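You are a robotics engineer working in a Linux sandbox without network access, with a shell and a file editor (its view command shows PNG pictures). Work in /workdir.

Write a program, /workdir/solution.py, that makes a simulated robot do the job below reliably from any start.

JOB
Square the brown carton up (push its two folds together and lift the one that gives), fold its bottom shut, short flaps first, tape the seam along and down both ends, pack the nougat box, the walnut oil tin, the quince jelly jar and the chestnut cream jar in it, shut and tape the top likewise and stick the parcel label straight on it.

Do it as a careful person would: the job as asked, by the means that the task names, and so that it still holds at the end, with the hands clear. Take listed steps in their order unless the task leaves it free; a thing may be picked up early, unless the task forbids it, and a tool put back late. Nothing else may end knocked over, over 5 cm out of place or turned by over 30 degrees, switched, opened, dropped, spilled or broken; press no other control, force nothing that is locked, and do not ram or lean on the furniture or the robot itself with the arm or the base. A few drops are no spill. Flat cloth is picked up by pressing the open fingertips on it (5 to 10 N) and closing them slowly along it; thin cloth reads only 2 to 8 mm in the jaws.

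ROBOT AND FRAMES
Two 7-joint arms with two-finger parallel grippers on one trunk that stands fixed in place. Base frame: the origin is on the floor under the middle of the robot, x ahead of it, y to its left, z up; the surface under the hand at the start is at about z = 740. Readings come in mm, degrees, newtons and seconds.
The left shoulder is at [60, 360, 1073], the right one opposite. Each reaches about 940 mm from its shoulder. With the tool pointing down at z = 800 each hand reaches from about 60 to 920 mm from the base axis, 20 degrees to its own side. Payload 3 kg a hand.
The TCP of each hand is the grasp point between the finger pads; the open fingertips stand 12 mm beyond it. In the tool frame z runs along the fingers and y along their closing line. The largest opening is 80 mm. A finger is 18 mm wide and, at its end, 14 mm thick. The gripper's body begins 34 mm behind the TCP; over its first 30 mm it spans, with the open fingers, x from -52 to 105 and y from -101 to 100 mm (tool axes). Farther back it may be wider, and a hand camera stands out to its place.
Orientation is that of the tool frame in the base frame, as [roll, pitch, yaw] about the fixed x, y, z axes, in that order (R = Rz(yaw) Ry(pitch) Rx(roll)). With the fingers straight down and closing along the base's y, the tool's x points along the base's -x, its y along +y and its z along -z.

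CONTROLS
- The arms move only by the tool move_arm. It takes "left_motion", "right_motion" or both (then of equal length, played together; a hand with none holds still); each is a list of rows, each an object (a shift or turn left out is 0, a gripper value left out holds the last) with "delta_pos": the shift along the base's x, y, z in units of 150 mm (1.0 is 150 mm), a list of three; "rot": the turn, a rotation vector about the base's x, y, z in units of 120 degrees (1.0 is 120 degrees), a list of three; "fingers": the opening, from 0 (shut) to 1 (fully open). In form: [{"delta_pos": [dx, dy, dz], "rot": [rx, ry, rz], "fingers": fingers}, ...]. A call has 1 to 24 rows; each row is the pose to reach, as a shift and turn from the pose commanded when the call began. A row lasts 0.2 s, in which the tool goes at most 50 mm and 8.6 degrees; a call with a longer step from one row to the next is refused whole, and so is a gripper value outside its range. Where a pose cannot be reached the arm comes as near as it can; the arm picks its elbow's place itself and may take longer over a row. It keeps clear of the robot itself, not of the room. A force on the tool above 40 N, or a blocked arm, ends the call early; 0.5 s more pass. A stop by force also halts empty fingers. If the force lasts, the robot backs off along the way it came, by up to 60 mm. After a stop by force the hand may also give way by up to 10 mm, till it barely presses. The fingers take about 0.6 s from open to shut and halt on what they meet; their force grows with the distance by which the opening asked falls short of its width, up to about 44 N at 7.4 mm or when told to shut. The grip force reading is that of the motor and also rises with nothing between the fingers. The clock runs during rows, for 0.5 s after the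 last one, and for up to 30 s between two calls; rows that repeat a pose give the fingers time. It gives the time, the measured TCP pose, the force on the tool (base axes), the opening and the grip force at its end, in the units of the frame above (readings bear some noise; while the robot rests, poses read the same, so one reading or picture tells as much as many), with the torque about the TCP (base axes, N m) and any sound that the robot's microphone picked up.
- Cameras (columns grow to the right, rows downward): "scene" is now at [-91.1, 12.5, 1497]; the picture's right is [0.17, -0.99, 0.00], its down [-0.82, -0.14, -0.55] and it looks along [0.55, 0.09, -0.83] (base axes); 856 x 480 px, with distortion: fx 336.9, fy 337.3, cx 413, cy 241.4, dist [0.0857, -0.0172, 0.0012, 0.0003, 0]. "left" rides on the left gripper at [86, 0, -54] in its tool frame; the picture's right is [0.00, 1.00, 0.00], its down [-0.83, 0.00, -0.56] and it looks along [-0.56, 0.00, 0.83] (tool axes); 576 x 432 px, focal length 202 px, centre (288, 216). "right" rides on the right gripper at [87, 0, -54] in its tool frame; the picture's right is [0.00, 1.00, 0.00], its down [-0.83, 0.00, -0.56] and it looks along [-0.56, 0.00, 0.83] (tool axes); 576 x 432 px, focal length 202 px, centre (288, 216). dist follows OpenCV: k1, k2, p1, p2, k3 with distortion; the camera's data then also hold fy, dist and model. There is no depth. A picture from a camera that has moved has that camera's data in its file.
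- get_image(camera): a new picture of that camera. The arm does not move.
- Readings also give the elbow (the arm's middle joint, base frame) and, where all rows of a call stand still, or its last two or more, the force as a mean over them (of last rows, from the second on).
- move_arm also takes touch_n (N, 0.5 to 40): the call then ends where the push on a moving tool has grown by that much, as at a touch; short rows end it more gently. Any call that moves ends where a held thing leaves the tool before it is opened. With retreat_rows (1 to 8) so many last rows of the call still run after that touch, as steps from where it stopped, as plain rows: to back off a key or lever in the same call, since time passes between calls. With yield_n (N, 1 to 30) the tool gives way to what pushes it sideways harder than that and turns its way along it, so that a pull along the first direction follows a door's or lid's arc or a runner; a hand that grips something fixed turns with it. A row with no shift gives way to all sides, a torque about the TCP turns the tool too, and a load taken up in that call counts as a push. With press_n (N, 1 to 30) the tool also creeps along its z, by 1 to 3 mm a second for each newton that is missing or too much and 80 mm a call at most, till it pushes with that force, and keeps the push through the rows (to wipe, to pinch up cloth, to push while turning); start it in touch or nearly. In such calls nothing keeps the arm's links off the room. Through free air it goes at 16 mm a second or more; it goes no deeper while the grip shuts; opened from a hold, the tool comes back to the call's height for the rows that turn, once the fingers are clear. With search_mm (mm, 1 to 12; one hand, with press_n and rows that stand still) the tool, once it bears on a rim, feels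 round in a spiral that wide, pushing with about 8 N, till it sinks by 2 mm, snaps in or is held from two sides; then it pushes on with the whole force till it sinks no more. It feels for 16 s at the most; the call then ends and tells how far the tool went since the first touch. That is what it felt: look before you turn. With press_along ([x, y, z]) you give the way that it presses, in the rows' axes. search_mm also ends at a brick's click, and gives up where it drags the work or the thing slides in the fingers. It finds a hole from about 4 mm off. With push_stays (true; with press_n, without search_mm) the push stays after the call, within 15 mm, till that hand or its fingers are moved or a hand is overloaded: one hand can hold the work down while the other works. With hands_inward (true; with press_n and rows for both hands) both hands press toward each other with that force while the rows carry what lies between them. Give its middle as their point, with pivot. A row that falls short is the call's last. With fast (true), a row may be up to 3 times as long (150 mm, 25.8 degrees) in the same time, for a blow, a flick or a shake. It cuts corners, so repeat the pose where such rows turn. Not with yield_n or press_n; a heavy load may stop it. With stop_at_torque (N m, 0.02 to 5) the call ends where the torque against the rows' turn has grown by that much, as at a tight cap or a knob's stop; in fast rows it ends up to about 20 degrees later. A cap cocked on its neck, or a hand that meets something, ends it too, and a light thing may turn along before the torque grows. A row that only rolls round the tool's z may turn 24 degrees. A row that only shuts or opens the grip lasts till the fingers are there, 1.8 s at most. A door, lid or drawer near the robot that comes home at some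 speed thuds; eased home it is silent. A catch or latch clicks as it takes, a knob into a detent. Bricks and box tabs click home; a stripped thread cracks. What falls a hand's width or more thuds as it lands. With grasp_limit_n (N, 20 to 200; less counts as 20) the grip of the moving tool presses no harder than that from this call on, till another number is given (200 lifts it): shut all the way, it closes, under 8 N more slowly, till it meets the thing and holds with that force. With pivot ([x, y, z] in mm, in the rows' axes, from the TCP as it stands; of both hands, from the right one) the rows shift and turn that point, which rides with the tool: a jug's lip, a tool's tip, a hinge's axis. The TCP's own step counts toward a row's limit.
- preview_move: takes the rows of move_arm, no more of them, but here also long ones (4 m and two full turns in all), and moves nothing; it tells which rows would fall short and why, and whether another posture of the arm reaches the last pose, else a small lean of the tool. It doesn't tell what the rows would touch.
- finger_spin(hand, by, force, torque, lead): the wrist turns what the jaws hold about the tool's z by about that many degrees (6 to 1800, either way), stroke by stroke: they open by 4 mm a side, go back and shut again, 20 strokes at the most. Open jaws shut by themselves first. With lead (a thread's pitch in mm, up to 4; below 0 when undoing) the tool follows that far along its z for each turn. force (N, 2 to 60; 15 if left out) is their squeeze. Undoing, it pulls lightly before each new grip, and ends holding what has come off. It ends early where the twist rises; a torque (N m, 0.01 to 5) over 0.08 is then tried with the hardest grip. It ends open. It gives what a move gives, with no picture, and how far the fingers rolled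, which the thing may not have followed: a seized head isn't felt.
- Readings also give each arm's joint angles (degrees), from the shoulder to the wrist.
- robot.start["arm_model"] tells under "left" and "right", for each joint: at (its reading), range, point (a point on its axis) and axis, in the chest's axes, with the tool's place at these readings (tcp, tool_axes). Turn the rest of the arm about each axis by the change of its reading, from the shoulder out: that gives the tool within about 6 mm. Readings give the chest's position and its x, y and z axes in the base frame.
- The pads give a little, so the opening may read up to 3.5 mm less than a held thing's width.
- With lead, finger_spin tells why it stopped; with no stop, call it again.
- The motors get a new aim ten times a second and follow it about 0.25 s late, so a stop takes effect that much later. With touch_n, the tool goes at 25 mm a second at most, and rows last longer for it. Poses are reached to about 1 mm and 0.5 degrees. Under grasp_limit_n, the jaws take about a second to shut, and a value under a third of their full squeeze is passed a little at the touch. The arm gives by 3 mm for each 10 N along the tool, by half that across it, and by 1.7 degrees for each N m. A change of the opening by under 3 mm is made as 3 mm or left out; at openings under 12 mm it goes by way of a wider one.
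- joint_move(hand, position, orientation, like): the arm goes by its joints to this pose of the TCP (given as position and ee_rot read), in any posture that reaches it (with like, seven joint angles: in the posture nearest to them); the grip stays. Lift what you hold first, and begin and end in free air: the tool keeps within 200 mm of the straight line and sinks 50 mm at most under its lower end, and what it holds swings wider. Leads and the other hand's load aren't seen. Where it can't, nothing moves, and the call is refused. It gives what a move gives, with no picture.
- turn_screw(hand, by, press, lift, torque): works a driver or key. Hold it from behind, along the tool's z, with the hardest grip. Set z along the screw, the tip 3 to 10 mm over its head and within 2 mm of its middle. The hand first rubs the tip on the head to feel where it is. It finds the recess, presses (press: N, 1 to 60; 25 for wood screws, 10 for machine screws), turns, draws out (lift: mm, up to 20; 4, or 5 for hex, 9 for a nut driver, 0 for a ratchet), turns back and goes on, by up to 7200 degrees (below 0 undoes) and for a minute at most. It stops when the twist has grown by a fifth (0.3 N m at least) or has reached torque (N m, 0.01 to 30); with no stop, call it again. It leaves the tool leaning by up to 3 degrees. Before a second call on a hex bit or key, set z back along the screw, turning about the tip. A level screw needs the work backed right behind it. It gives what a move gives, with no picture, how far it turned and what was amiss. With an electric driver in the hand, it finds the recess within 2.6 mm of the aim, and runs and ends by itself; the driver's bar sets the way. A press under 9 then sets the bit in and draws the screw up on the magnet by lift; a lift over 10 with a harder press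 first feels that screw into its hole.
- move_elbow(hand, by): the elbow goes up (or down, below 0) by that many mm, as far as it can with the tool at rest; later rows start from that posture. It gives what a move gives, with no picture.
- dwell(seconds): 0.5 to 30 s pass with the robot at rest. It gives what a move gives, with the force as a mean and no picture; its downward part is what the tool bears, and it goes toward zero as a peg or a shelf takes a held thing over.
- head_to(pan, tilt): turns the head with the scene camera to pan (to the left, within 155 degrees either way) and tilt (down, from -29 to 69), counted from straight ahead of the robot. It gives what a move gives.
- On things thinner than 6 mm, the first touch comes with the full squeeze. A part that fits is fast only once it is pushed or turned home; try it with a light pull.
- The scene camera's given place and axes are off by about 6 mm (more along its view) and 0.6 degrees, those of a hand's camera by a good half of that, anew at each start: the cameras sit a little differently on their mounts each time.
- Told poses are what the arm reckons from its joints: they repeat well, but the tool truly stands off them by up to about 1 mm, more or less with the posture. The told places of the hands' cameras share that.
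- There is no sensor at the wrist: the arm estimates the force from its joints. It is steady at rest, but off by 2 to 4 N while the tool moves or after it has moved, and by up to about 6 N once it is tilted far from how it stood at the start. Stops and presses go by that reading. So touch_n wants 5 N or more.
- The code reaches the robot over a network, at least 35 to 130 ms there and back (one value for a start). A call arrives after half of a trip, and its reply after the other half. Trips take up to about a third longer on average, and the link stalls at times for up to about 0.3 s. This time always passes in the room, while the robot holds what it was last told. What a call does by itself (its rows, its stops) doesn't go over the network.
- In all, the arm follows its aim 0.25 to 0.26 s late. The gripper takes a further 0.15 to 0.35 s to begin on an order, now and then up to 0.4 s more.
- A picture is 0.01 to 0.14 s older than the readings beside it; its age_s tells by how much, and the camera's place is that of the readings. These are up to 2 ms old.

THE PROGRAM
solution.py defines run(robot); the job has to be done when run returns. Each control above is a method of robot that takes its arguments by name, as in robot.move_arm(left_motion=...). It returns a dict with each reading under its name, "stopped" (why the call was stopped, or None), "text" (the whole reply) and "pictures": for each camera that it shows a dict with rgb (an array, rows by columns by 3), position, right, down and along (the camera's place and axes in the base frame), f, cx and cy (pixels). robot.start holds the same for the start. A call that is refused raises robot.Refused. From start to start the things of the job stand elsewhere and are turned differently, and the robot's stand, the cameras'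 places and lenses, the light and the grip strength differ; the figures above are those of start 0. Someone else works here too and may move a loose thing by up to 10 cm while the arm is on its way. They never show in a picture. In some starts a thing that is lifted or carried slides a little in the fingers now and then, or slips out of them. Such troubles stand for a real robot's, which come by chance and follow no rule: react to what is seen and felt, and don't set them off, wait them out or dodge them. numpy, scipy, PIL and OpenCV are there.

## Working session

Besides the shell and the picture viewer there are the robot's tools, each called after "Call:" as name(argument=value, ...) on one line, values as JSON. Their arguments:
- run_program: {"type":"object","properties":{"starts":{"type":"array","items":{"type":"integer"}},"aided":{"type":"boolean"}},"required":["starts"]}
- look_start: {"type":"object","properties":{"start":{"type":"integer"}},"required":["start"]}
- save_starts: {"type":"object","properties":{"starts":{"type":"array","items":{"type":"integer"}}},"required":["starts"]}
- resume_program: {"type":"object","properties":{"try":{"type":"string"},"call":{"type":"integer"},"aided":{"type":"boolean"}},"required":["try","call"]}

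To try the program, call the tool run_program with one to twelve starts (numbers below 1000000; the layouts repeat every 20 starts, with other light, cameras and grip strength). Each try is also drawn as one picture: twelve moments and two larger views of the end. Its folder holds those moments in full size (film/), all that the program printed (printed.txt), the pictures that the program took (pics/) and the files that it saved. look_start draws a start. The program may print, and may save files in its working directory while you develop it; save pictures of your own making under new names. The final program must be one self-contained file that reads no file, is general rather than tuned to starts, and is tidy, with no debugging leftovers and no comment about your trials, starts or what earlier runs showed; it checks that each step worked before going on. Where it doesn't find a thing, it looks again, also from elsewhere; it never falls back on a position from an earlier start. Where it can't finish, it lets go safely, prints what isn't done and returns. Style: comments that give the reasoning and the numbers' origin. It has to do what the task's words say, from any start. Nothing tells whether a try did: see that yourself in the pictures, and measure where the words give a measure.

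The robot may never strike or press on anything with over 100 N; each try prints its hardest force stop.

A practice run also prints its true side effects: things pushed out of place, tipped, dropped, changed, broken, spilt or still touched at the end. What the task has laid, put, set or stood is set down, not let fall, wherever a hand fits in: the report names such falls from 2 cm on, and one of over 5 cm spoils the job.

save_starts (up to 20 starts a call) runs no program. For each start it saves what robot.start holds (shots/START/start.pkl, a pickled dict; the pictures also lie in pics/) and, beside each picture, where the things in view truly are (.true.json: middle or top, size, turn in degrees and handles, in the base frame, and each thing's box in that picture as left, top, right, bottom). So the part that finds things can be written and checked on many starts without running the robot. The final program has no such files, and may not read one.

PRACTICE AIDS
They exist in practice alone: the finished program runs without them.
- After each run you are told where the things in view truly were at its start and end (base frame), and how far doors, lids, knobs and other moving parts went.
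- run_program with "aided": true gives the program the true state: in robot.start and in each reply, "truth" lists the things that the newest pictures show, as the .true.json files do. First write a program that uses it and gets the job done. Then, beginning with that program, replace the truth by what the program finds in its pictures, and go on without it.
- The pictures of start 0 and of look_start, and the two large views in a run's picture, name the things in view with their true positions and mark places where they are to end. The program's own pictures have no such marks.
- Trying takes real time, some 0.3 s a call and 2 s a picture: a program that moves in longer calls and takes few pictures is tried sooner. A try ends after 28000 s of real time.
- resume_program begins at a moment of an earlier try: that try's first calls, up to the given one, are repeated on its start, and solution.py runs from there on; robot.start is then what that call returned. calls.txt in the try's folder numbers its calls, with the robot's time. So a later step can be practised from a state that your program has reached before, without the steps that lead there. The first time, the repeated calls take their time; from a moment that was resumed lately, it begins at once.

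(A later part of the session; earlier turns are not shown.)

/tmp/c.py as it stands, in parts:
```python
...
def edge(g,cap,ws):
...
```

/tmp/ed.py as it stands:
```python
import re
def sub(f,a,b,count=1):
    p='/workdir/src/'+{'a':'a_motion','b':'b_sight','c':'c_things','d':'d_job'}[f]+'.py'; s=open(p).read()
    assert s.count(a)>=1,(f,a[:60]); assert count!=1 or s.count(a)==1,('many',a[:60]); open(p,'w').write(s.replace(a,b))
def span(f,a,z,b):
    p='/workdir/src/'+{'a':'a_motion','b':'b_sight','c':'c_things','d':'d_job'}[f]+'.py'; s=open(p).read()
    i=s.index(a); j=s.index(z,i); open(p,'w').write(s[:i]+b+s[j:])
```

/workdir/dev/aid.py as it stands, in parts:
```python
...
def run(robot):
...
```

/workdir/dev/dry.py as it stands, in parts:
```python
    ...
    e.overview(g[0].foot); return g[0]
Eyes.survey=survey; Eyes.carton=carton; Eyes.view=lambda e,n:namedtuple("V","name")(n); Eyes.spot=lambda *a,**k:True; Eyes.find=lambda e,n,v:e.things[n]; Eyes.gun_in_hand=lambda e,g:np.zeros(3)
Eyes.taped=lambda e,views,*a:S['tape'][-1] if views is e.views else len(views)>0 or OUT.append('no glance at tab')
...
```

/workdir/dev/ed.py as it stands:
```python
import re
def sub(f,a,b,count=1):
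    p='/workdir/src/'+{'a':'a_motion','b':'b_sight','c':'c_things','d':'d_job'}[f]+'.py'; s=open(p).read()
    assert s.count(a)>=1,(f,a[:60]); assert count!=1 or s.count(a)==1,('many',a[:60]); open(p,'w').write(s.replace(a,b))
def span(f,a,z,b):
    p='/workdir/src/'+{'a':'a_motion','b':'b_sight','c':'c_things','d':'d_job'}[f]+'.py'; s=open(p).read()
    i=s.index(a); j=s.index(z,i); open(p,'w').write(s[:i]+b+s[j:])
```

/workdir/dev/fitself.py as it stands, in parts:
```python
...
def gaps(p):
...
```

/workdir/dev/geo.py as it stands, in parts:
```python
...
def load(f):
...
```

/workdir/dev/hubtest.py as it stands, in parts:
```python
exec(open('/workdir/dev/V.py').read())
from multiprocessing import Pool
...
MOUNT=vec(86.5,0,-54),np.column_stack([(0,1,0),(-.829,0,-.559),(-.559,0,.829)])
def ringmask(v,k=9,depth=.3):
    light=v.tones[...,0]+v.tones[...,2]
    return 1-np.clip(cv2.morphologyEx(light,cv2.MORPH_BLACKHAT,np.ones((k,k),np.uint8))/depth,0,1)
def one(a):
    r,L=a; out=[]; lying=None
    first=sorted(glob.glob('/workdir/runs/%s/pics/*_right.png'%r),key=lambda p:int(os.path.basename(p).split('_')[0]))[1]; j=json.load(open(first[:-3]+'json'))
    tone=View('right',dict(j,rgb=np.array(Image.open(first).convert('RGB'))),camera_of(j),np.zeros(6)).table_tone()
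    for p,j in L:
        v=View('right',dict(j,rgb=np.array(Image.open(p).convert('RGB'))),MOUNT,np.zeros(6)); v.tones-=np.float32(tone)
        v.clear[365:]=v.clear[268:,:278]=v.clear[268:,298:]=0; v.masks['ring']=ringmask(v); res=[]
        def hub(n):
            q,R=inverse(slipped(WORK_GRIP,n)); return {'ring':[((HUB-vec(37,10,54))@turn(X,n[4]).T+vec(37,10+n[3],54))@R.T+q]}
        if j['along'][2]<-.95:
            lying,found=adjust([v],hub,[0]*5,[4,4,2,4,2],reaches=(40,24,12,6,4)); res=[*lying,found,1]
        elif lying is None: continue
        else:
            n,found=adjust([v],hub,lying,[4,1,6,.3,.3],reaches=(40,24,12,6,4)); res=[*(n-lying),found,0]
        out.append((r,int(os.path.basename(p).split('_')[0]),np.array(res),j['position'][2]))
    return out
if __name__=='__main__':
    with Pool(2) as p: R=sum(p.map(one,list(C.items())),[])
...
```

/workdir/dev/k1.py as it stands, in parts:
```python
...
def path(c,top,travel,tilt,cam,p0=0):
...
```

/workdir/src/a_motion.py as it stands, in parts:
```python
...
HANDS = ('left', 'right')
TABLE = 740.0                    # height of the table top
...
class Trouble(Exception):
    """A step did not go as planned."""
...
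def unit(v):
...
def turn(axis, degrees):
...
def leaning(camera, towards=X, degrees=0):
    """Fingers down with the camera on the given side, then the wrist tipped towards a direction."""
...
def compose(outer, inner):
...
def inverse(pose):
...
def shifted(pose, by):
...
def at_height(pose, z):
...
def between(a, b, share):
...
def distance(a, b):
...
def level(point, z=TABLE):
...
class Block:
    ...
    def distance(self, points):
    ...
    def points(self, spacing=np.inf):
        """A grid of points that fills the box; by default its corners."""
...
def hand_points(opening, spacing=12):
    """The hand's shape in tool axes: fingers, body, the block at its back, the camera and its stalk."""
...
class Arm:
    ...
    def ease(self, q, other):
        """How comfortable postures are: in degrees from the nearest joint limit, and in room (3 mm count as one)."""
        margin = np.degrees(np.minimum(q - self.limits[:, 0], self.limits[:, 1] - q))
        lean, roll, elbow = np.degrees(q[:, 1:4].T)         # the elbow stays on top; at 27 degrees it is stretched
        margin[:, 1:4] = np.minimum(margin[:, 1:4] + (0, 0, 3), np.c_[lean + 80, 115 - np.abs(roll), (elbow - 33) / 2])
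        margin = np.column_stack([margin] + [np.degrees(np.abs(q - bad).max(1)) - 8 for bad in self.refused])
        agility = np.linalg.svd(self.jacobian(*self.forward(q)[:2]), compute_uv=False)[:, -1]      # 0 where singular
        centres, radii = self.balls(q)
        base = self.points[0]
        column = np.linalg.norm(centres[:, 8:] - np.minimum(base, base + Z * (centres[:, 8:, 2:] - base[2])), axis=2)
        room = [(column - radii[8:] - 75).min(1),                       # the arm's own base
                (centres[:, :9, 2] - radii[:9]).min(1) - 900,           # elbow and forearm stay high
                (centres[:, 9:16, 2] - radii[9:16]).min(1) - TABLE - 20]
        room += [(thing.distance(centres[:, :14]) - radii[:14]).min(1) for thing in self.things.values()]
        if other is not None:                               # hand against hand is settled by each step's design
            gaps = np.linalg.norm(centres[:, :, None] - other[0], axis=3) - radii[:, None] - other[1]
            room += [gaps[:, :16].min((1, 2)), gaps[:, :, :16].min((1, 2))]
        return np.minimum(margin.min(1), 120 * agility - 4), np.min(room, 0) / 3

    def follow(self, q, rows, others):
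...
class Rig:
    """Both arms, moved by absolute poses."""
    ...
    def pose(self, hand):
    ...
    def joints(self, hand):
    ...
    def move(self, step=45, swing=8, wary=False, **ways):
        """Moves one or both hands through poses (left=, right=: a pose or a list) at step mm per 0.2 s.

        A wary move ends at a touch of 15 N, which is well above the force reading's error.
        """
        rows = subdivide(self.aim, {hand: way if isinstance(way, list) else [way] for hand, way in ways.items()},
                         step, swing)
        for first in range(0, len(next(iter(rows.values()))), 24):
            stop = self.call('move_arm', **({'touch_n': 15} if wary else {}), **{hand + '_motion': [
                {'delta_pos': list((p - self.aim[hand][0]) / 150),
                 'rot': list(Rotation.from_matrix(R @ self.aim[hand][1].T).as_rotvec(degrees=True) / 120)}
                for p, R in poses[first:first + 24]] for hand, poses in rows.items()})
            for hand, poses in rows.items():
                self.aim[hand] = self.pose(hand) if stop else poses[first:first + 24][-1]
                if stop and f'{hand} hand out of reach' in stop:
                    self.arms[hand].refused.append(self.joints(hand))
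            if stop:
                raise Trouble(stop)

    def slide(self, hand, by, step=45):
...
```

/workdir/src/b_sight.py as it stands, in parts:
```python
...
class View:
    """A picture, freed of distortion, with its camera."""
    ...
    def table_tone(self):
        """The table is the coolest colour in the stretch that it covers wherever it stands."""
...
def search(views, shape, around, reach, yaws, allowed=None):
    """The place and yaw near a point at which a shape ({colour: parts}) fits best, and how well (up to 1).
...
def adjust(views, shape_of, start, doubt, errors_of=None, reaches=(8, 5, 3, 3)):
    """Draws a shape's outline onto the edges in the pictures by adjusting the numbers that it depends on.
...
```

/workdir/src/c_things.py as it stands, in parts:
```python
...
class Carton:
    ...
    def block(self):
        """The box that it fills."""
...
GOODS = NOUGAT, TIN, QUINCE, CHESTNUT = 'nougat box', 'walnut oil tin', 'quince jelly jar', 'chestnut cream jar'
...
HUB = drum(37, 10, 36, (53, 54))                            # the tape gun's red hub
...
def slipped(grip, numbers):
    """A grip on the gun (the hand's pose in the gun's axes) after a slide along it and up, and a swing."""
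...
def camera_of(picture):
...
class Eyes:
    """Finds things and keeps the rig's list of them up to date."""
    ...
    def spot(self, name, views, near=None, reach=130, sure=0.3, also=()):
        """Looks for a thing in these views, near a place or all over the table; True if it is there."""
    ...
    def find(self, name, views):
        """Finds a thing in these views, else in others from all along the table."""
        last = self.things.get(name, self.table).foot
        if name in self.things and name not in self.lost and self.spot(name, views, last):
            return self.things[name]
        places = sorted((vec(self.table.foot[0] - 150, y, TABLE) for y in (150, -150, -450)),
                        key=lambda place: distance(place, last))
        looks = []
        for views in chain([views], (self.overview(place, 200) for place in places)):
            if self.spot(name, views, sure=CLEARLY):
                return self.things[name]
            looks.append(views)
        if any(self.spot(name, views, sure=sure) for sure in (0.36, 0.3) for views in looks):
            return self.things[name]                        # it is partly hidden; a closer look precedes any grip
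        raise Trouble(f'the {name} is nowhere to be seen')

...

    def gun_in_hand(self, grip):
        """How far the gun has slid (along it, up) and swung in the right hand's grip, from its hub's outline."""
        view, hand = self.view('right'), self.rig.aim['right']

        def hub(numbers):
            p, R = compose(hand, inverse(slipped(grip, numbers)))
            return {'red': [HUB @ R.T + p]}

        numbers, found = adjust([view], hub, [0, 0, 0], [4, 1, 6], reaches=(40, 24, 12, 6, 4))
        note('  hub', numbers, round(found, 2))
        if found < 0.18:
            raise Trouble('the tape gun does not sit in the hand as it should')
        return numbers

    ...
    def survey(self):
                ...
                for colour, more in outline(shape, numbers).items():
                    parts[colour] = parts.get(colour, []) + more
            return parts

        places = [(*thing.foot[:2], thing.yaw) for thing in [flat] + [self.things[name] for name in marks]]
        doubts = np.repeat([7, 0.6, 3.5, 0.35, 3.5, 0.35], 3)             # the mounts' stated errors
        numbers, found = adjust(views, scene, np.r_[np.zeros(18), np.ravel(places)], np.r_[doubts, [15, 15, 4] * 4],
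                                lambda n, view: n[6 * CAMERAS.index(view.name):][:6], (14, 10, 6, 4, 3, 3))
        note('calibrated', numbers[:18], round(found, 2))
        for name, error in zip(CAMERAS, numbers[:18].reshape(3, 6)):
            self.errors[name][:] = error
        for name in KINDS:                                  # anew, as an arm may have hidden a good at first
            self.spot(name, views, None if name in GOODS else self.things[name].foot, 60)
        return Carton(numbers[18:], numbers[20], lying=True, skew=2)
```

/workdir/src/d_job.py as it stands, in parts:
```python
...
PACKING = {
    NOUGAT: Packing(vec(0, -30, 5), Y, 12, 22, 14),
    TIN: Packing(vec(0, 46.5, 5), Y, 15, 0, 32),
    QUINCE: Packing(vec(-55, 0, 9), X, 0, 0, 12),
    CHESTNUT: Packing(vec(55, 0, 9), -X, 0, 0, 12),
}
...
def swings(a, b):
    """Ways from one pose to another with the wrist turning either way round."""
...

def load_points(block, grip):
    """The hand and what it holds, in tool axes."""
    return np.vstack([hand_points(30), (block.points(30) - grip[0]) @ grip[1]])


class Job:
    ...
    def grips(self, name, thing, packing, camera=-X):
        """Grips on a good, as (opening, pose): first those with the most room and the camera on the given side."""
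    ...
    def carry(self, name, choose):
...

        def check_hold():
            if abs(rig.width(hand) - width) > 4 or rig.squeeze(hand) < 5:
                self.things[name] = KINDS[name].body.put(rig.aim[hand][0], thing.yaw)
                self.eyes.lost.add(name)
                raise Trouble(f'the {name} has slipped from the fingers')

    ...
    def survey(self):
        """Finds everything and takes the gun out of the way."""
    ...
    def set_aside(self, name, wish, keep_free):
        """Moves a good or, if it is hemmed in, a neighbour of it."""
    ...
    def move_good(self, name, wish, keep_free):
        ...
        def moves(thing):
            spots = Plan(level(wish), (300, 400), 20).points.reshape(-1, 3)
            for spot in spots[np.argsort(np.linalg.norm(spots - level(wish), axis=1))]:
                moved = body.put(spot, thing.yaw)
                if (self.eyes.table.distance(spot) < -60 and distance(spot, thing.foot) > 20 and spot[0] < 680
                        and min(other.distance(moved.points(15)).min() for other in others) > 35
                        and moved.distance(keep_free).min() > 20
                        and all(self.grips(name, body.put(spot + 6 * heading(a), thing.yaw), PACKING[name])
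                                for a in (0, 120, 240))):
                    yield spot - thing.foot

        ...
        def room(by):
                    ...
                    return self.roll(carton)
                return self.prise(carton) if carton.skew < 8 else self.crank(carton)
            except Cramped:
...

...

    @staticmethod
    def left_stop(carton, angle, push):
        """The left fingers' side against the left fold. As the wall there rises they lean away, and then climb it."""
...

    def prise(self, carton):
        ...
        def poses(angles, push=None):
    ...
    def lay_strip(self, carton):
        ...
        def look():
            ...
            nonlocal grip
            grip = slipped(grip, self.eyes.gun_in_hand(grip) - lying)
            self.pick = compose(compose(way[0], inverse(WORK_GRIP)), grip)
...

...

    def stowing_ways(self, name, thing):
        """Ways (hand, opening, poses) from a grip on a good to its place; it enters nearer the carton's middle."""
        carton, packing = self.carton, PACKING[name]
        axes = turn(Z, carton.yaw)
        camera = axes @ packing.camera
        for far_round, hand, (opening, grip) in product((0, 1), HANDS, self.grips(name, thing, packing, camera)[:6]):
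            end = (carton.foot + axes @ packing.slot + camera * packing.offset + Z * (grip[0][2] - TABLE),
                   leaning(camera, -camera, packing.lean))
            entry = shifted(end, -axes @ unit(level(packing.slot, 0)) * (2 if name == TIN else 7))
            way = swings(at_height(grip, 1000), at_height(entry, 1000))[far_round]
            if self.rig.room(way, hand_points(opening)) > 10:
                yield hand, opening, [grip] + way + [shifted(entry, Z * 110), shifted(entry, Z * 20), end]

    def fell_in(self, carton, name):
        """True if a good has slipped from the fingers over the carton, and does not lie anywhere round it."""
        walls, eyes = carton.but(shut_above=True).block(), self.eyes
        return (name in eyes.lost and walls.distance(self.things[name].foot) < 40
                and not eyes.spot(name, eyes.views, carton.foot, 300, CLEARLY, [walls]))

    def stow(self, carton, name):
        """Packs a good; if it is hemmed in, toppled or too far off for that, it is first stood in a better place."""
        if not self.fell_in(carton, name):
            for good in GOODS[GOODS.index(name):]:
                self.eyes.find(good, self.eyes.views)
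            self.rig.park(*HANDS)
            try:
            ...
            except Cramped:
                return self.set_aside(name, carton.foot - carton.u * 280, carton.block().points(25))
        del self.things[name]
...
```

View /workdir/v/a.png

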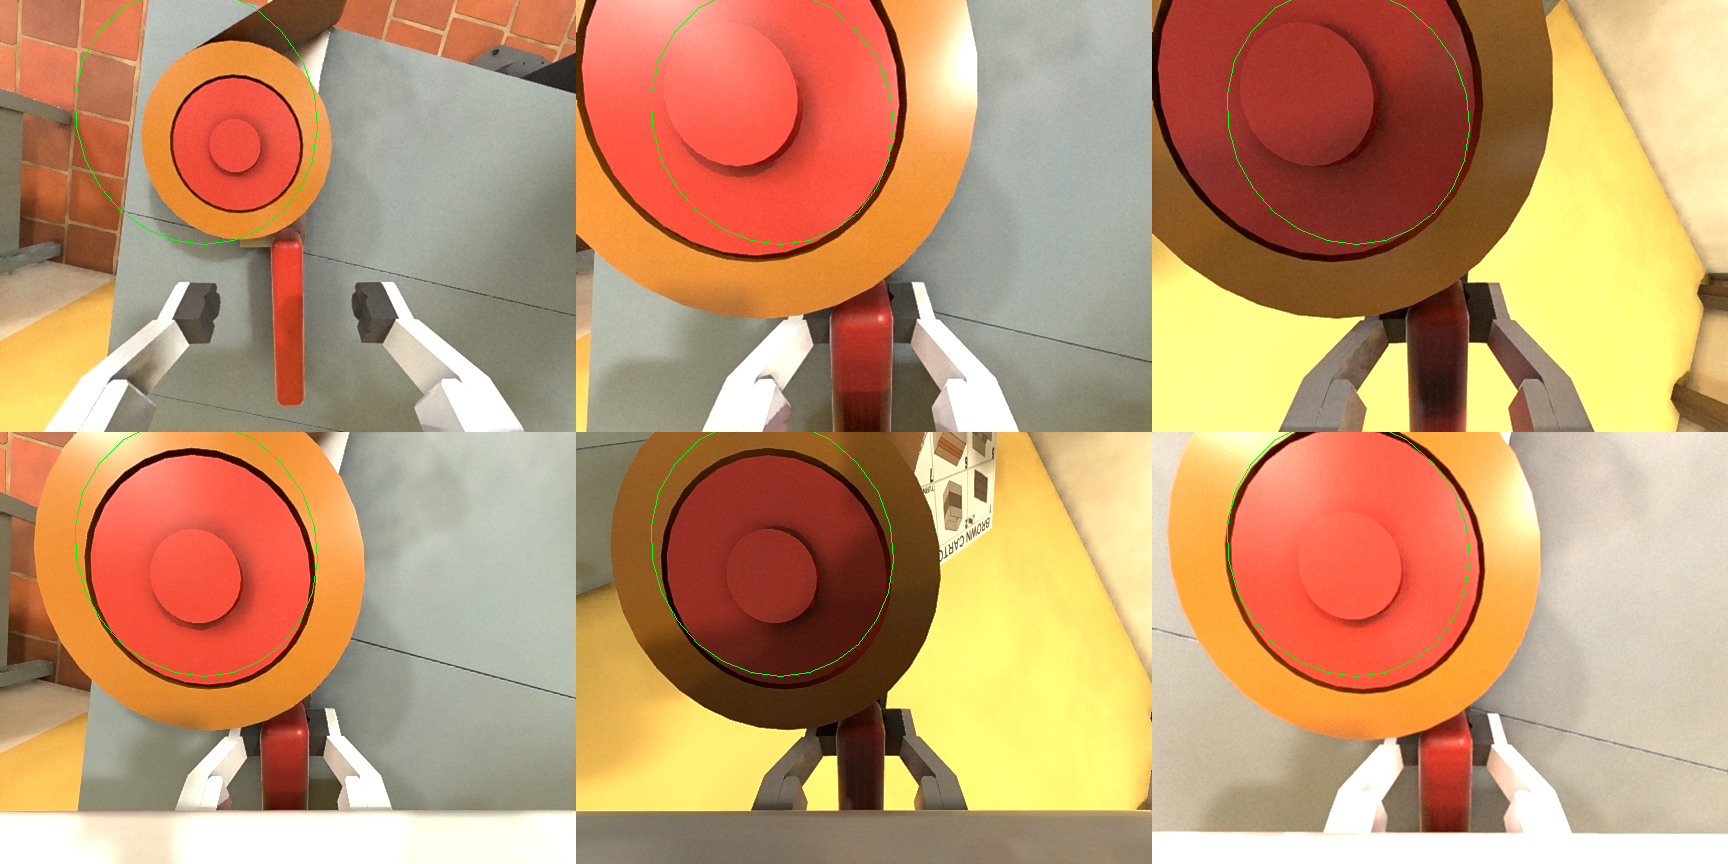

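```bash
cd /workdir && python3 - <<'E'
import json,glob,os,numpy as np
from PIL import Image
seen=set()
for d in sorted(glob.glob('runs/1[01]*')+glob.glob('runs/09*')):
    s=d.split('start')[1]
    if s in seen: continue
    out=[]
    for c in('left','right','scene'):
        p=glob.glob(d+'/pics/000_%s.json'%c)
        if not p: break
        j=json.load(open(p[0])); out.append('%d %s'%(j['f'],Image.open(p[0][:-4]+'png').size[0]))
    else: seen.add(s); print(s,*out,sep='|',end='   ')
E
echo; cat runs/110_start103/pics/322_right.json; echo; cat runs/110_start103/pics/000_right.json; echo; cat runs/110_start100/pics/311_right.json
```

```text
33|201 576|201 576|352 856   36|201 576|201 576|284 856   37|201 576|201 576|359 856   38|201 576|201 576|348 856   39|201 576|201 576|305 856   42|201 576|201 576|352 856   45|201 576|201 576|313 856   47|201 576|201 576|304 856   48|201 576|201 576|321 856   49|201 576|201 576|347 856   50|201 576|201 576|389 856   55|201 576|201 576|383 856   16|201 576|201 576|289 856   17|201 576|201 576|297 856   18|201 576|201 576|332 856   2|201 576|201 576|277 856   7|201 576|201 576|386 856   60|201 576|201 576|336 856   61|201 576|201 576|312 856   62|201 576|201 576|377 856   63|201 576|201 576|320 856   64|201 576|201 576|332 856   65|201 576|201 576|320 856   66|201 576|201 576|349 856   67|201 576|201 576|384 856   68|201 576|201 576|376 856   69|201 576|201 576|355 856   70|201 576|201 576|274 856   71|201 576|201 576|332 856   72|201 576|201 576|312 856   73|201 576|201 576|369 856   74|201 576|201 576|385 856   75|201 576|201 576|371 856   76|201 576|201 576|328 856   77|201 576|201 576|298 856   78|201 576|201 576|356 856   79|201 576|201 576|301 856   80|201 576|201 576|298 856   81|201 576|201 576|288 856   82|201 576|201 576|289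 856   83|201 576|201 576|338 856   84|201 576|201 576|386 856   85|201 576|201 576|279 856   86|201 576|201 576|370 856   87|201 576|201 576|306 856   88|201 576|201 576|307 856   89|201 576|201 576|331 856   90|201 576|201 576|353 856   99|201 576|201 576|345 856   100|201 576|201 576|354 856   101|201 576|201 576|367 856   102|201 576|201 576|389 856   103|201 576|201 576|296 856   104|201 576|201 576|328 856   105|201 576|201 576|329 856   106|201 576|201 576|305 856   107|201 576|201 576|327 856   112|201 576|201 576|287 856   114|201 576|201 576|276 856   115|201 576|201 576|291 856   119|201 576|201 576|291 856   
{"position": [481.9, -769.1, 856.8], "right": [-0.245, 0.9695, -0.0028], "down": [0.9573, 0.2423, 0.1575], "along": [0.1533, 0.0359, -0.9875], "f": 201.7, "cx": 288.0, "cy": 216.0, "age_s": 0.107}
{"position": [396.1, -176.1, 1061.5], "right": [-0.0013, 1.0, -0.0007], "down": [0.8259, 0.0015, 0.5638], "along": [0.5638, 0.0001, -0.8259], "f": 201.7, "cx": 288.0, "cy": 216.0, "age_s": 0.088}
{"position": [395.5, -739.2, 856.7], "right": [-0.2583, 0.9661, -0.0002], "down": [0.9539, 0.2551, 0.158], "along": [0.1527, 0.0406, -0.9875], "f": 201.7, "cx": 288.0, "cy": 216.0, "age_s": 0.017}
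```

```bash
cd /workdir && python3 - <<'E'
import cv2,numpy as np,glob
ims=[]
for r,n in (('110_start103','000_right'),('110_start103','000_left'),('110_start100','000_right'),('110_start103','318_right'),('110_start103','461_right'),('110_start100','307_right')):
    p=glob.glob('runs/%s/pics/%s.png'%(r,n)); 
    im=cv2.imread(p[0]) if p else np.zeros((432,576,3),np.uint8); print(r,n,im.shape); im=cv2.resize(im,(432,324)); cv2.putText(im,r+n,(2,14),0,.5,(0,0,255)); ims.append(im)
cv2.imwrite('v/a.png',np.vstack([np.hstack(ims[:3]),np.hstack(ims[3:])]))
E
```

```text
110_start103 000_right (432, 576, 3)
110_start103 000_left (432, 576, 3)
110_start100 000_right (432, 576, 3)
110_start103 318_right (432, 576, 3)
110_start103 461_right (432, 576, 3)
110_start100 307_right (432, 576, 3)
```

View /workdir/v/a.png

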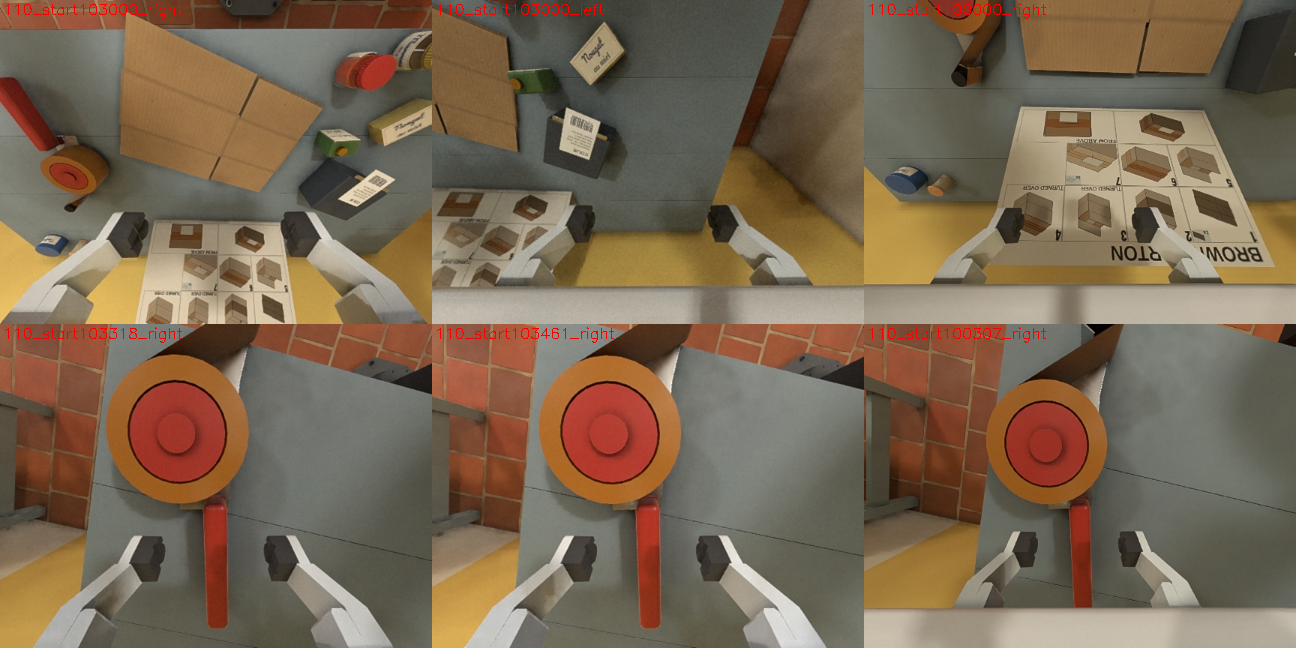

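```bash
cd /workdir && python3 - <<'E'
import glob,re,numpy as np
R={}
for p in glob.glob('runs/*/log.txt'):
    t=open(p).read(); m=re.search(r'calibrated \[([^\]]*)\]',t)
    if m:
        a=np.array(m.group(1).split(),float)
        if len(a)==18: R[p.split('start')[1].split('/')[0]]=a
A=np.array(list(R.values())); np.set_printoptions(precision=1,suppress=True,linewidth=160); print(len(A)); print(A.std(0)); print(np.abs(A).max(0))
E
cat > /tmp/cal.py <<'E'
exec(open('/workdir/dev/V.py').read())
import json
def replay(run):
    pics=sorted(glob.glob('/workdir/runs/%s/pics/*.png'%run),key=lambda p:int(os.path.basename(p).split('_')[0]))[3:]
    it=iter(pics); st=pickle.load(open('/workdir/shots/%d/start.pkl'%(int(run.split('start')[1])%20),'rb'))
    class R:
        start=st
    rig=Rig(R); e=Eyes(rig); rig.park=lambda *a:0; rig.call=lambda *a,**k:0
    def view(name,p=None):
        p=p or next(it); j=json.load(open(p[:-3]+'json')); assert name in p,(name,p)
        v=View(name,dict(j,rgb=np.array(Image.open(p).convert('RGB'))),camera_of(j),e.errors[name])
        if name in HANDS: v.clear[365:]=v.clear[268:,:228]=v.clear[268:,348:]=0
        if name not in e.table_tones: e.table_tones[name]=v.table_tone()
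        v.tones-=np.float32(e.table_tones[name]); return v
    e.view=view; e.glance=lambda h,*a:[view(h)]
    e.survey(); return e,view
if __name__=='__main__':
    versus=lambda *a:[]
    note=lambda *a:a[0]=='calibrated' and print(np.round(a[1],1),a[2])
    e,view=replay(sys.argv[1]); pickle.dump(e.errors,open('/tmp/err_%s.pkl'%sys.argv[1],'wb'))
E
python3 /tmp/cal.py 110_start103 2>&1 | tail -5
```

```text
57
[2.9 4.2 6.5 0.3 0.3 0.3 2.5 2.2 4.1 0.2 0.2 0.2 2.5 2.  3.8 0.2 0.2 0.2]
[ 8.4 11.5 15.3  0.9  0.8  0.6  7.5  5.2 11.4  0.8  0.5  0.7  6.   5.1 11.1  0.5  0.5  0.6]
[-2.6 -1.2  5.3 -0.7  0.3  0.4 -3.1  1.  -1.1  0.2  0.2  0.1  1.   0.3 14.3  0.1  0.   0.3] 0.88
```

```bash
cd /workdir && cat > /tmp/e1.py <<'E'
exec(open('/workdir/dev/ed.py').read())
span('c','    def gun_in_hand(self, grip):','    @staticmethod\n    def taped','''    def gun_in_hand(self, grip, lying=None):
        """How far the gun has slid (along it, up) and swung in the right hand's grip, from the dark gap round its hub.

        The first look, while it still lies, also learns two numbers that stay: how far it is aside and rolled.
        """
        view, hand, middle = self.view('right'), self.rig.aim['right'], HUB.mean(0)
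        gap = cv2.morphologyEx(view.tones[..., 0] + view.tones[..., 2], cv2.MORPH_BLACKHAT, np.ones((13, 13), np.uint8))
        view.masks['hub'] = 1 - np.minimum(gap / 0.6, 1)    # the gap, up to 10 pixels wide, shows in any light

        def hub(numbers):
            p, R = compose(hand, inverse(slipped(grip, numbers)))
            return {'hub': [((HUB - middle) @ turn(X, numbers[4]).T + middle + Y * numbers[3]) @ R.T + p]}

        start, doubt = (np.zeros(5), [4, 4, 2, 4, 2]) if lying is None else (lying, [4, 1, 6, 0.3, 0.3])
        numbers, found = adjust([view], hub, start, doubt, reaches=(40, 24, 12, 6, 4))
        note('  hub', numbers, round(found, 2))
        if found < 0.35:
            raise Trouble('the tape gun does not sit in the hand as it should')
        return numbers

''')
sub('d','self.eyes.gun_in_hand(grip) - lying','self.eyes.gun_in_hand(grip, lying) - lying')
E
python3 /tmp/e1.py; dev/rs >/dev/null; sed -i "s/def ringmask(v,k=9,depth=.3)/def ringmask(v,k=13,depth=.6)/; s/MOUNT,np.zeros(6)); v.tones/MOUNT,vec(1,.3,14.3,.1,0,.3)*(r=='110_start103')); v.tones/" dev/hubtest.py; python3 dev/hubtest.py 2>&1 | tail -40; grep -n "gun_in_hand" dev/*.py | cut -c1-150
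```

```text
187 found [0.14 0.97 0.99 1.   1.  ] 
 [[-3.37 -1.    1.07  3.45  4.98]
 [-8.41 -4.69  0.34  6.9   8.2 ]
 [-0.2   0.01  0.34  0.69  0.91]
 [-4.24 -2.78 -0.26  2.57  5.61]
 [-0.43 -0.3   0.05  0.29  0.51]]
414 found [0.13 0.72 0.82 0.9  1.  ] 
 [[-1.36 -0.49  0.01  0.08  0.24]
 [-0.12  0.09  0.28  0.52  0.91]
 [-4.63 -3.4   0.15  0.35  0.63]
 [-0.28 -0.08 -0.03  1.2   2.34]
 [-0.17 -0.09  0.    0.08  0.18]]
101_start37 316 [ 0.06  0.41 -4.18  0.03 -0.12  1.    0.  ]
101_start37 865 [-0.11  0.74 -4.92 -0.   -0.1   1.    0.  ]
101_start37 879 [-0.78  0.63 -4.46 -0.01 -0.08  1.    0.  ]
101_start37 894 [-0.36  0.59 -4.53  2.03  0.04  1.    0.  ]
101_start37 1004 [-0.12  0.23 -4.14  0.01 -0.1   1.    0.  ]
101_start38 478 [-0.22  0.3  -4.24 -0.06 -0.03  0.97  0.  ]
101_start38 960 [-0.09  0.46 -4.18 -0.07 -0.12  0.98  0.  ]
101_start38 989 [-4.88  0.65 -3.8   2.33 -0.09  0.98  0.  ]
101_start38 1100 [-0.09  0.59 -4.58 -0.08 -0.12  0.99  0.  ]
101_start38 1114 [-0.63  0.52 -4.53 -0.1  -0.1   1.    0.  ]
101_start38 1129 [-0.53  0.71 -4.43  1.2  -0.17  1.    0.  ]
105_start60 1188 [ -9.77  -1.27 -10.91   2.73   0.46   0.15   0.  ]
105_start65 1272 [-3.14  0.42 -4.11  0.73  0.13  0.13  0.  ]
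105_start69 320 [ 0.24  0.34 -4.64 -0.05 -0.06  0.93  0.  ]
105_start69 338 [-1.1   0.38 -4.35 -0.08  0.03  1.    0.  ]
107_start77 361 [ 0.01  0.82 -4.44 -0.21 -0.09  1.    0.  ]
107_start77 375 [-0.43  0.85 -4.03 -0.15 -0.18  1.    0.  ]
107_start77 501 [ 0.04  1.01 -4.13 -0.04 -0.12  0.89  0.  ]
107_start77 1038 [ 0.08  0.97 -4.68 -0.03 -0.15  1.    0.  ]
107_start77 1052 [-0.55  0.92 -4.5  -0.03 -0.13  1.    0.  ]
107_start77 1066 [-0.25  0.96 -4.6   1.71 -0.07  1.    0.  ]
107_start81 1088 [ 0.1   0.07 -4.43 -0.01 -0.08  0.9   0.  ]
110_start103 318 [ 5.1  -2.14  0.46  4.54  0.54  0.14  1.  ]
110_start105 1293 [-4.18  0.29 -8.63  2.66  0.18  0.15  0.  ]
110_start105 1335 [-0.56  0.42 -3.58  1.05  0.06  0.17  0.  ]
110_start115 391 [-0.32  0.58 -4.01 -0.74  0.02  0.92  0.  ]
110_start115 613 [-0.05  0.61 -4.45 -0.24  0.03  0.88  0.  ]
dev/clean_110.py:978:    def gun_in_hand(self, grip):
dev/clean_110.py:1803:            grip = slipped(grip, self.eyes.gun_in_hand(grip) - lying)
dev/clean_110.py:1811:            grip, lying = WORK_GRIP, self.eyes.gun_in_hand(WORK_GRIP)
dev/dry.py:71:Eyes.survey=survey; Eyes.carton=carton; Eyes.view=lambda e,n:namedtuple("V","name")(n); Eyes.spot=lambda *a,**k:True; Eyes.find=lambda e
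```

```bash
cd /workdir && cp -r src dev/src_110 && WHY= dev/dd 0 1 2 3 4 5 6 7 8 9 10 11 12 13 14 15 16 17 18 19 > /tmp/dry_before.txt 2>&1; cut -c1-300 /tmp/dry_before.txt; cat dev/t_fall.py | head -40
```

```text
0 (28s): station [ 460 -280.]; gun [ 420 -750.] -165; tape 1:14; tape at [ 460 -170.] -60; lay_ 1:14; Traceback (most recent call last):
TypeError: <lambda>() takes 2 positional arguments but 3 were given

2 (23s): station [ 500 -250.]; gun [ 460 -740.] 170; tape 1:14; tape at [ 500 -170.] -60; lay_ 1:14; Traceback (most recent call last):
TypeError: <lambda>() takes 2 positional arguments but 3 were given

4 (27s): station [ 480 -250.]; gun [ 440 -750.] -165; tape 1:14; tape at [ 480 -170.] -60; lay_ 1:14; Traceback (most recent call last):
TypeError: <lambda>() takes 2 positional arguments but 3 were given

6 (23s): station [ 500 -280.]; gun [ 460 -780.] -165; tape 1:14; tape at [ 500 -170.] -60; lay_ 1:14; Traceback (most recent call last):
TypeError: <lambda>() takes 2 positional arguments but 3 were given

8 (25s): station [ 500 -260.]; aside walnut oil tin; aside quince jelly jar; gun [ 460 -760.] -165; tape 1:14; tape at [ 500 -170.] -60; lay_ 1:14; Traceback (most recent call last):
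TypeError: <lambda>() takes 2 positional arguments but 3 were given

10 (24s): station [ 500 -260.]; aside walnut oil tin; gun [ 460 -760.] -165; tape 1:14; tape at [ 500 -170.] -60; lay_ 1:14; Traceback (most recent call last):
TypeError: <lambda>() takes 2 positional arguments but 3 were given

12 (25s): station [ 500 -240.]; gun [ 460 -700.] 170; tape 1:14; tape at [ 500 -170.] -60; lay_ 1:14; Traceback (most recent call last):
TypeError: <lambda>() takes 2 positional arguments but 3 were given

14 (23s): station [ 480 -350.]; gun [ 440 -850.] -165; tape 1:13; tape at [ 480 -170.] -60; lay_ 1:13; Traceback (most recent call last):
TypeError: <lambda>() takes 2 positional arguments but 3 were given

16 (27s): station [ 480 -250.]; gun [ 440 -740.] 170; tape 1:14; tape at [ 480 -170.] -60; lay_ 1:14; Traceback (most recent call last):
TypeError: <lambda>() takes 2 positional arguments but 3 were given

18 (22s): station [ 510 -290.]; gun [ 510 -790.] -165; tape 1:14; tape at [ 510 -170.] -60; lay_ 1:14; Traceback (most recent call last):
TypeError: <lambda>() takes 2 positional arguments but 3 were given

1 (28s): station [ 380 -260.]; aside walnut oil tin; aside chestnut cream jar; gun [ 350 -760.] -165; roll:best4=4; tape 1:11; tape at [ 380 -120.] -60; lay_ 3:10; Traceback (most recent call last):
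TypeError: <lambda>() takes 2 positional arguments but 3 were given

3 (22s): station [ 500 -280.]; gun [ 510 -780.] -165; tape 1:14; tape at [ 500 -170.] -60; lay_ 1:14; Traceback (most recent call last):
TypeError: <lambda>() takes 2 positional arguments but 3 were given

5 (25s): station [ 460 -370.]; aside walnut oil tin; gun [ 420 -870.] -165; tape 1:14; tape at [ 460 -190.] -60; lay_ 1:13; Traceback (most recent call last):
TypeError: <lambda>() takes 2 positional arguments but 3 were given

7 (24s): station [ 490 -270.]; gun [ 450 -760.] 170; tape 1:14; tape at [ 490 -170.] -60; lay_ 1:14; Traceback (most recent call last):
TypeError: <lambda>() takes 2 positional arguments but 3 were given

9 (22s): station [ 490 -260.]; gun [ 500 -760.] -165; tape 1:14; tape at [ 490 -170.] -60; lay_ 1:14; Traceback (most recent call last):
TypeError: <lambda>() takes 2 positional arguments but 3 were given

11 (24s): station [ 500 -340.]; gun [ 440 -820.] 170; tape 1:14; tape at [ 500 -170.] -60; lay_ 1:14; Traceback (most recent call last):
TypeError: <lambda>() takes 2 positional arguments but 3 were given

13 (24s): station [ 500 -200.]; aside nougat box; aside quince jelly jar; gun [ 500 -700.] -165; tape 1:14; tape at [ 500 -170.] -60; lay_ 1:14; Traceback (most recent call last):
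TypeError: <lambda>() takes 2 positional arguments but 3 were given

15 (24s): station [ 490 -200.]; aside nougat box; move_good:best0=0; slide [ 0 220.]; aside quince jelly jar; gun [ 510 -700.] -165; tape 1:14; tape at [ 490 -170.] -60; lay_ 1:14; Traceback (most recent call last):
TypeError: <lambda>() takes 2 positional arguments but 3 were given
 | HITS {'slide_away/noug': -7, 'crank/labe': -2}
17 (22s): station [ 500 -210.]; gun [ 460 -710.] -165; tape 1:14; tape at [ 500 -170.] -60; lay_ 1:14; Traceback (most recent call last):
TypeError: <lambda>() takes 2 positional arguments but 3 were given

19 (27s): station [ 610 -230.]; aside walnut oil tin; aside quince jelly jar; aside chestnut cream jar; gun [ 650 -730.] -165; tape 1:11; tape at [ 610 -170.] -60; lay_ 1:11; Traceback (most recent call last):
TypeError: <lambda>() takes 2 positional arguments but 3 were given

def drop(job,name,rng):
    rig=job.rig; up=PACKING[name]._replace(lean=0) if name!=TIN else PACKING[name]
    def ch(thing):
        return job.best((hand,o,[g,at_height(g,1000),shifted(at_height(g,1000),-Y*60)]) for hand in HANDS for o,g in job.grips(name,thing,PACKING[name])[:4])
    rig.park(*HANDS); hand,o,way=job.take(name,ch); h=rng.choice([90,140,190])
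    rig.move(step=30,**{hand:shifted(way[0],Z*h)}); d=heading(rng.uniform(-130,-60))
    rig.call('move_arm',**{hand+'_motion':[{'delta_pos':list(d*30*(k+1)/150),**({'fingers':1} if k==0 else {})} for k in range(4)]}); rig.aim[hand]=rig.pose(hand)
    rig.call('dwell',seconds=3); job.eyes.overview(way[0][0],200); g=KNOWN[name]
    note('FELL',name,h,'from',way[0][0][:2].round(),g['centre'],g['yaw'],g['tilt'],g['foot_top_z'],'#%d'%rig.robot.n)
    job.things[name]=KINDS[name].body.put(g['centre'],g['yaw'])
    job.eyes.glance('left',level(vec(*g['centre']),900),-X)
def run(robot):
    job,_=boot(robot); job.carton=job.eyes.survey(); job.gun_home=job.things[GUN]; job.gun_stand=(job.gun_home.foot,job.gun_home.yaw); job.station=vec(500,-250,740)
    rng=np.random.default_rng(int(abs(job.carton.foot[0]*100)))
    for name in GOODS[::-1]+GOODS:
        try:
            if name in KNOWN and KNOWN[name].get('seen'): continue
            if name not in DONE: drop(job,name,rng); DONE.add(name)
        except Trouble as e: note('no drop',name,e); job.back_off()
        except Exception: note(traceback.format_exc()[-500:])
    save_job(job,5)
DONE=set()
```

```bash
cd /workdir && sed -i 's/Eyes.gun_in_hand=lambda e,g:np.zeros(3)/Eyes.gun_in_hand=lambda e,*g:np.zeros(5)/' dev/dry.py && cat > /tmp/e2.py <<'E'
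exec(open('/workdir/dev/ed.py').read())
sub('a','''            gaps = np.linalg.norm(centres[:, :, None] - other[0], axis=3) - radii[:, None] - other[1]
''','''            gaps = np.linalg.norm(centres[:, :, None] - other[0], axis=3) - radii[:, None] - other[1]
            gaps[:, :8] -= 45                               # the robot itself keeps farther off the upper links
            gaps[:, 8:, :8] -= 45
''')
sub('a','''                self.aim[hand] = self.pose(hand) if stop else poses[first:first + 24][-1]
                if stop and f'{hand} hand out of reach' in stop:
                    self.arms[hand].refused.append(self.joints(hand))
            if stop:
''','''                self.aim[hand] = self.pose(hand) if stop else poses[first:first + 24][-1]
            if stop:
                for hand in HANDS:
                    if f'{hand} hand out of reach' in stop or 'the other arm' in stop:
                        self.arms[hand].refused.append(self.joints(hand))
''')
sub('d','''def load_points(block, grip):
    """The hand and what it holds, in tool axes."""
    return np.vstack([hand_points(30), (block.points(30) - grip[0]) @ grip[1]])''','''def load_points(block, grip, opening=30):
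    """The hand and what it holds, in tool axes."""
    return np.vstack([hand_points(opening), (block.points(30) - grip[0]) @ grip[1]])''')
sub('d','''            check_hold()
            rig.move(step=25, **{hand: [at_height(rig.aim[hand], way[1][0][2]), way[2], way[1]]})
''','''            check_hold()
            here = rig.aim[hand][0]
            detours = [distance(a, here) + distance(here, b) - distance(a, b) for (a, _), (b, _) in zip(way, way[1:])]
            rig.move(step=25, **{hand: way[max(np.argmin(detours), 1):0:-1]})
''')
sub('d','''                if (self.eyes.table.distance(spot) < -60 and distance(spot, thing.foot) > 20 and spot[0] < 680
''','''                if (self.eyes.table.distance(spot) < -60 and distance(spot, thing.foot) > 20 and spot[0] < 680
                        and abs(spot[1] - self.station[1]) > 200          # else the carton would come to hide it
''')
span('d','    def stowing_ways(self, name, thing):','    def fell_in','''    def stowing_ways(self, name, thing):
        """Ways (hand, opening, poses) from a grip on a good to its place; it enters nearer the carton's middle.

        It travels and turns as low as things allow and rises only beside the carton, away from the table's edge.
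        """
        rig, carton, packing = self.rig, self.carton, PACKING[name]
        axes, walls = turn(Z, carton.yaw), [carton.block()]
        camera = axes @ packing.camera
        for far_round, hand, (opening, grip) in product((0, 1), HANDS, self.grips(name, thing, packing, camera)[:6]):
            end = (carton.foot + axes @ packing.slot + camera * packing.offset + Z * (grip[0][2] - TABLE),
                   leaning(camera, -camera, packing.lean))
            entry = shifted(end, -axes @ unit(level(packing.slot, 0)) * (2 if name == TIN else 7))
            load = load_points(thing, grip, opening)
            least = min(12, rig.room([grip], load, name, walls) - 1)
            for height, share in product((grip[0][2] + 15, grip[0][2] + 95, 1000), (0.6, 0.45, 0.3)):
                beside = level(between(grip, entry, share)[0], height), entry[1]
                way = swings(at_height(grip, height), beside)[far_round] + [at_height(p, 1000) for p in (beside, entry)]
                if rig.room(way[:-1], load, name, walls * int(height < 1000)) > least:
                    if rig.room(way[3:], load, name) > 10:
                        yield hand, opening, [grip] + way + [shifted(entry, Z * 110), shifted(entry, Z * 20), end]
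                    break

''')
sub('d','''            for good in GOODS[GOODS.index(name):]:
                self.eyes.find(good, self.eyes.views)
''','''            self.eyes.find(name, self.eyes.views)
            for good in set(GOODS) & set(self.things) - {name}:
                with suppress(Trouble):                     # it may be in the way, but it isn't needed yet
                    self.eyes.find(good, self.eyes.views)
''')
sub('d','''                return self.set_aside(name, carton.foot - carton.u * 280, carton.block().points(25))''','''                side = np.sign((self.things[name].foot - carton.foot) @ carton.u)
                return self.set_aside(name, carton.foot + carton.u * 280 * side, carton.block().points(25))''')
sub('c','''            return self.things[name]
        places = sorted''','''            return self.things[name]
        self.lost |= {name} & set(GOODS) & set(self.things)
        places = sorted''')
E
python3 /tmp/e2.py; WHY= dev/dd 0 1 2 3 4 5 6 7 8 9 10 11 12 13 14 15 16 17 18 19 > /tmp/dry_after.txt 2>&1; sed 's/station \[[^]]*\]; //; s/tape at \[[^]]*\] -60; //g; s/\(tape\|lay_\) 1:1[0-9]; //g; s/gun \[[^]]*\] [-0-9]*;\?//g' /tmp/dry_after.txt | cut -c1-300
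```

```text
Still running in the background as job /tmp/bash_jobs.1000/af2dccca96d8 (pid 8126).
```

```bash
cd /workdir && cat /tmp/bash_jobs.1000/af2dccca96d8/stdout /tmp/bash_jobs.1000/af2dccca96d8/stderr | cut -c1-300
```

```text
0 (97s):  stow:best0=0; aside nougat box; go_o 5:11; option [-25, 1]; 
2 (89s):  go_o 5:11; option [-25, 1]; carry_gun:best6=4; 
4 (119s):  stow:best0=0; aside nougat box; move_good:best0=0; slide_away:best0=0; aside walnut oil tin; aside quince jelly jar; slide [-71 -24.]; go_o 5:11; option [-25, 1]; carry_gun:best6=4;  | HITS {'slide_away/noug': -7}
6 (88s):  go_o 5:11; option [-25, 1]; 
8 (89s): aside walnut oil tin; aside quince jelly jar;  stow:best0=0; aside nougat box; go_o 5:11; option [-25, 1]; 
10 (90s): aside walnut oil tin;  go_o 5:11; option [-25, 1]; 
12 (104s):  stow:best0=0; aside nougat box; move_good:best0=0; slide [ -21 -144.]; stow2035:l 2; go_o 9:11; option [-38, 1]; carry_gun:best6=2; carry_gun1456:r 2;  | HITS {'slide_away/noug': -7}
14 (109s):  stow:best0=0; aside nougat box; move_good:best0=0; slide [ 131 -165.]; go_o 5:11; option [-25, -1];  | HITS {'slide_away/noug': -7, 'slide_away/labe': -2}
16 (96s):  stow:best0=0; aside nougat box; move_good:best0=0; slide [ 5 23.]; go_o 5:11; option [-25, 1];  | HITS {'slide_away/noug': -7}
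18 (94s):  stow:best0=0; aside nougat box; move_good:best0=0; slide [-18 14.]; go_o 5:11; option [-25, 1];  | HITS {'slide_away/labe': -2, 'slide_away/noug': -7}
1 (117s): aside walnut oil tin; aside chestnut cream jar;  roll:best4=4; lay_ 3:10; stow:best0=0; aside nougat box; move_good:best0=0; slide [ 11 -142.]; tape 51:10;  lay_ 2:9; lay_ 2:10; go_o 6:8; option [0, -1];  | HITS {'slide_away/labe': -2, 'slide_away/noug': -7}
3 (88s):  go_o 5:11; option [-25, 1]; 
5 (120s): aside walnut oil tin;  stow:best4=4; aside nougat box; move_good:best0=0; slide [ 60 -123.]; stow:best8=4; go_on:best4=3; go_o 3:9; option [0, -1];  | HITS {'slide_away/noug': -7}
7 (89s):  go_o 5:11; option [-25, 1]; 
9 (89s):  stow:best0=0; aside nougat box; move_good:best0=0; slide [ -7 156.]; go_o 5:11; option [-25, 1];  | HITS {'slide_away/noug': -7}
11 (96s):  go_o 5:11; option [-25, -1]; 
13 (84s): aside nougat box; aside quince jelly jar;  stow:best0=0; go_o 5:11; option [-25, 1]; 
15 (84s): aside nougat box; move_good:best0=0; slide [ 0 220.]; aside quince jelly jar;  stow:best0=0; go_on:best0=0; go_o 3:11; option [0, -1];  | HITS {'slide_away/noug': -7, 'crank/labe': -2}
17 (82s):  go_o 5:11; option [-25, 1]; 
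19 (105s): aside walnut oil tin; aside quince jelly jar; aside chestnut cream jar;  stow:best0=0; aside nougat box; move_good:best0=0; slide [ -18 -142.]; stow:best12=0; stow:best24=2; stow:best24=0; go_o 3:11; option [0, -1];  | HITS {'slide_away/noug': -7}
```

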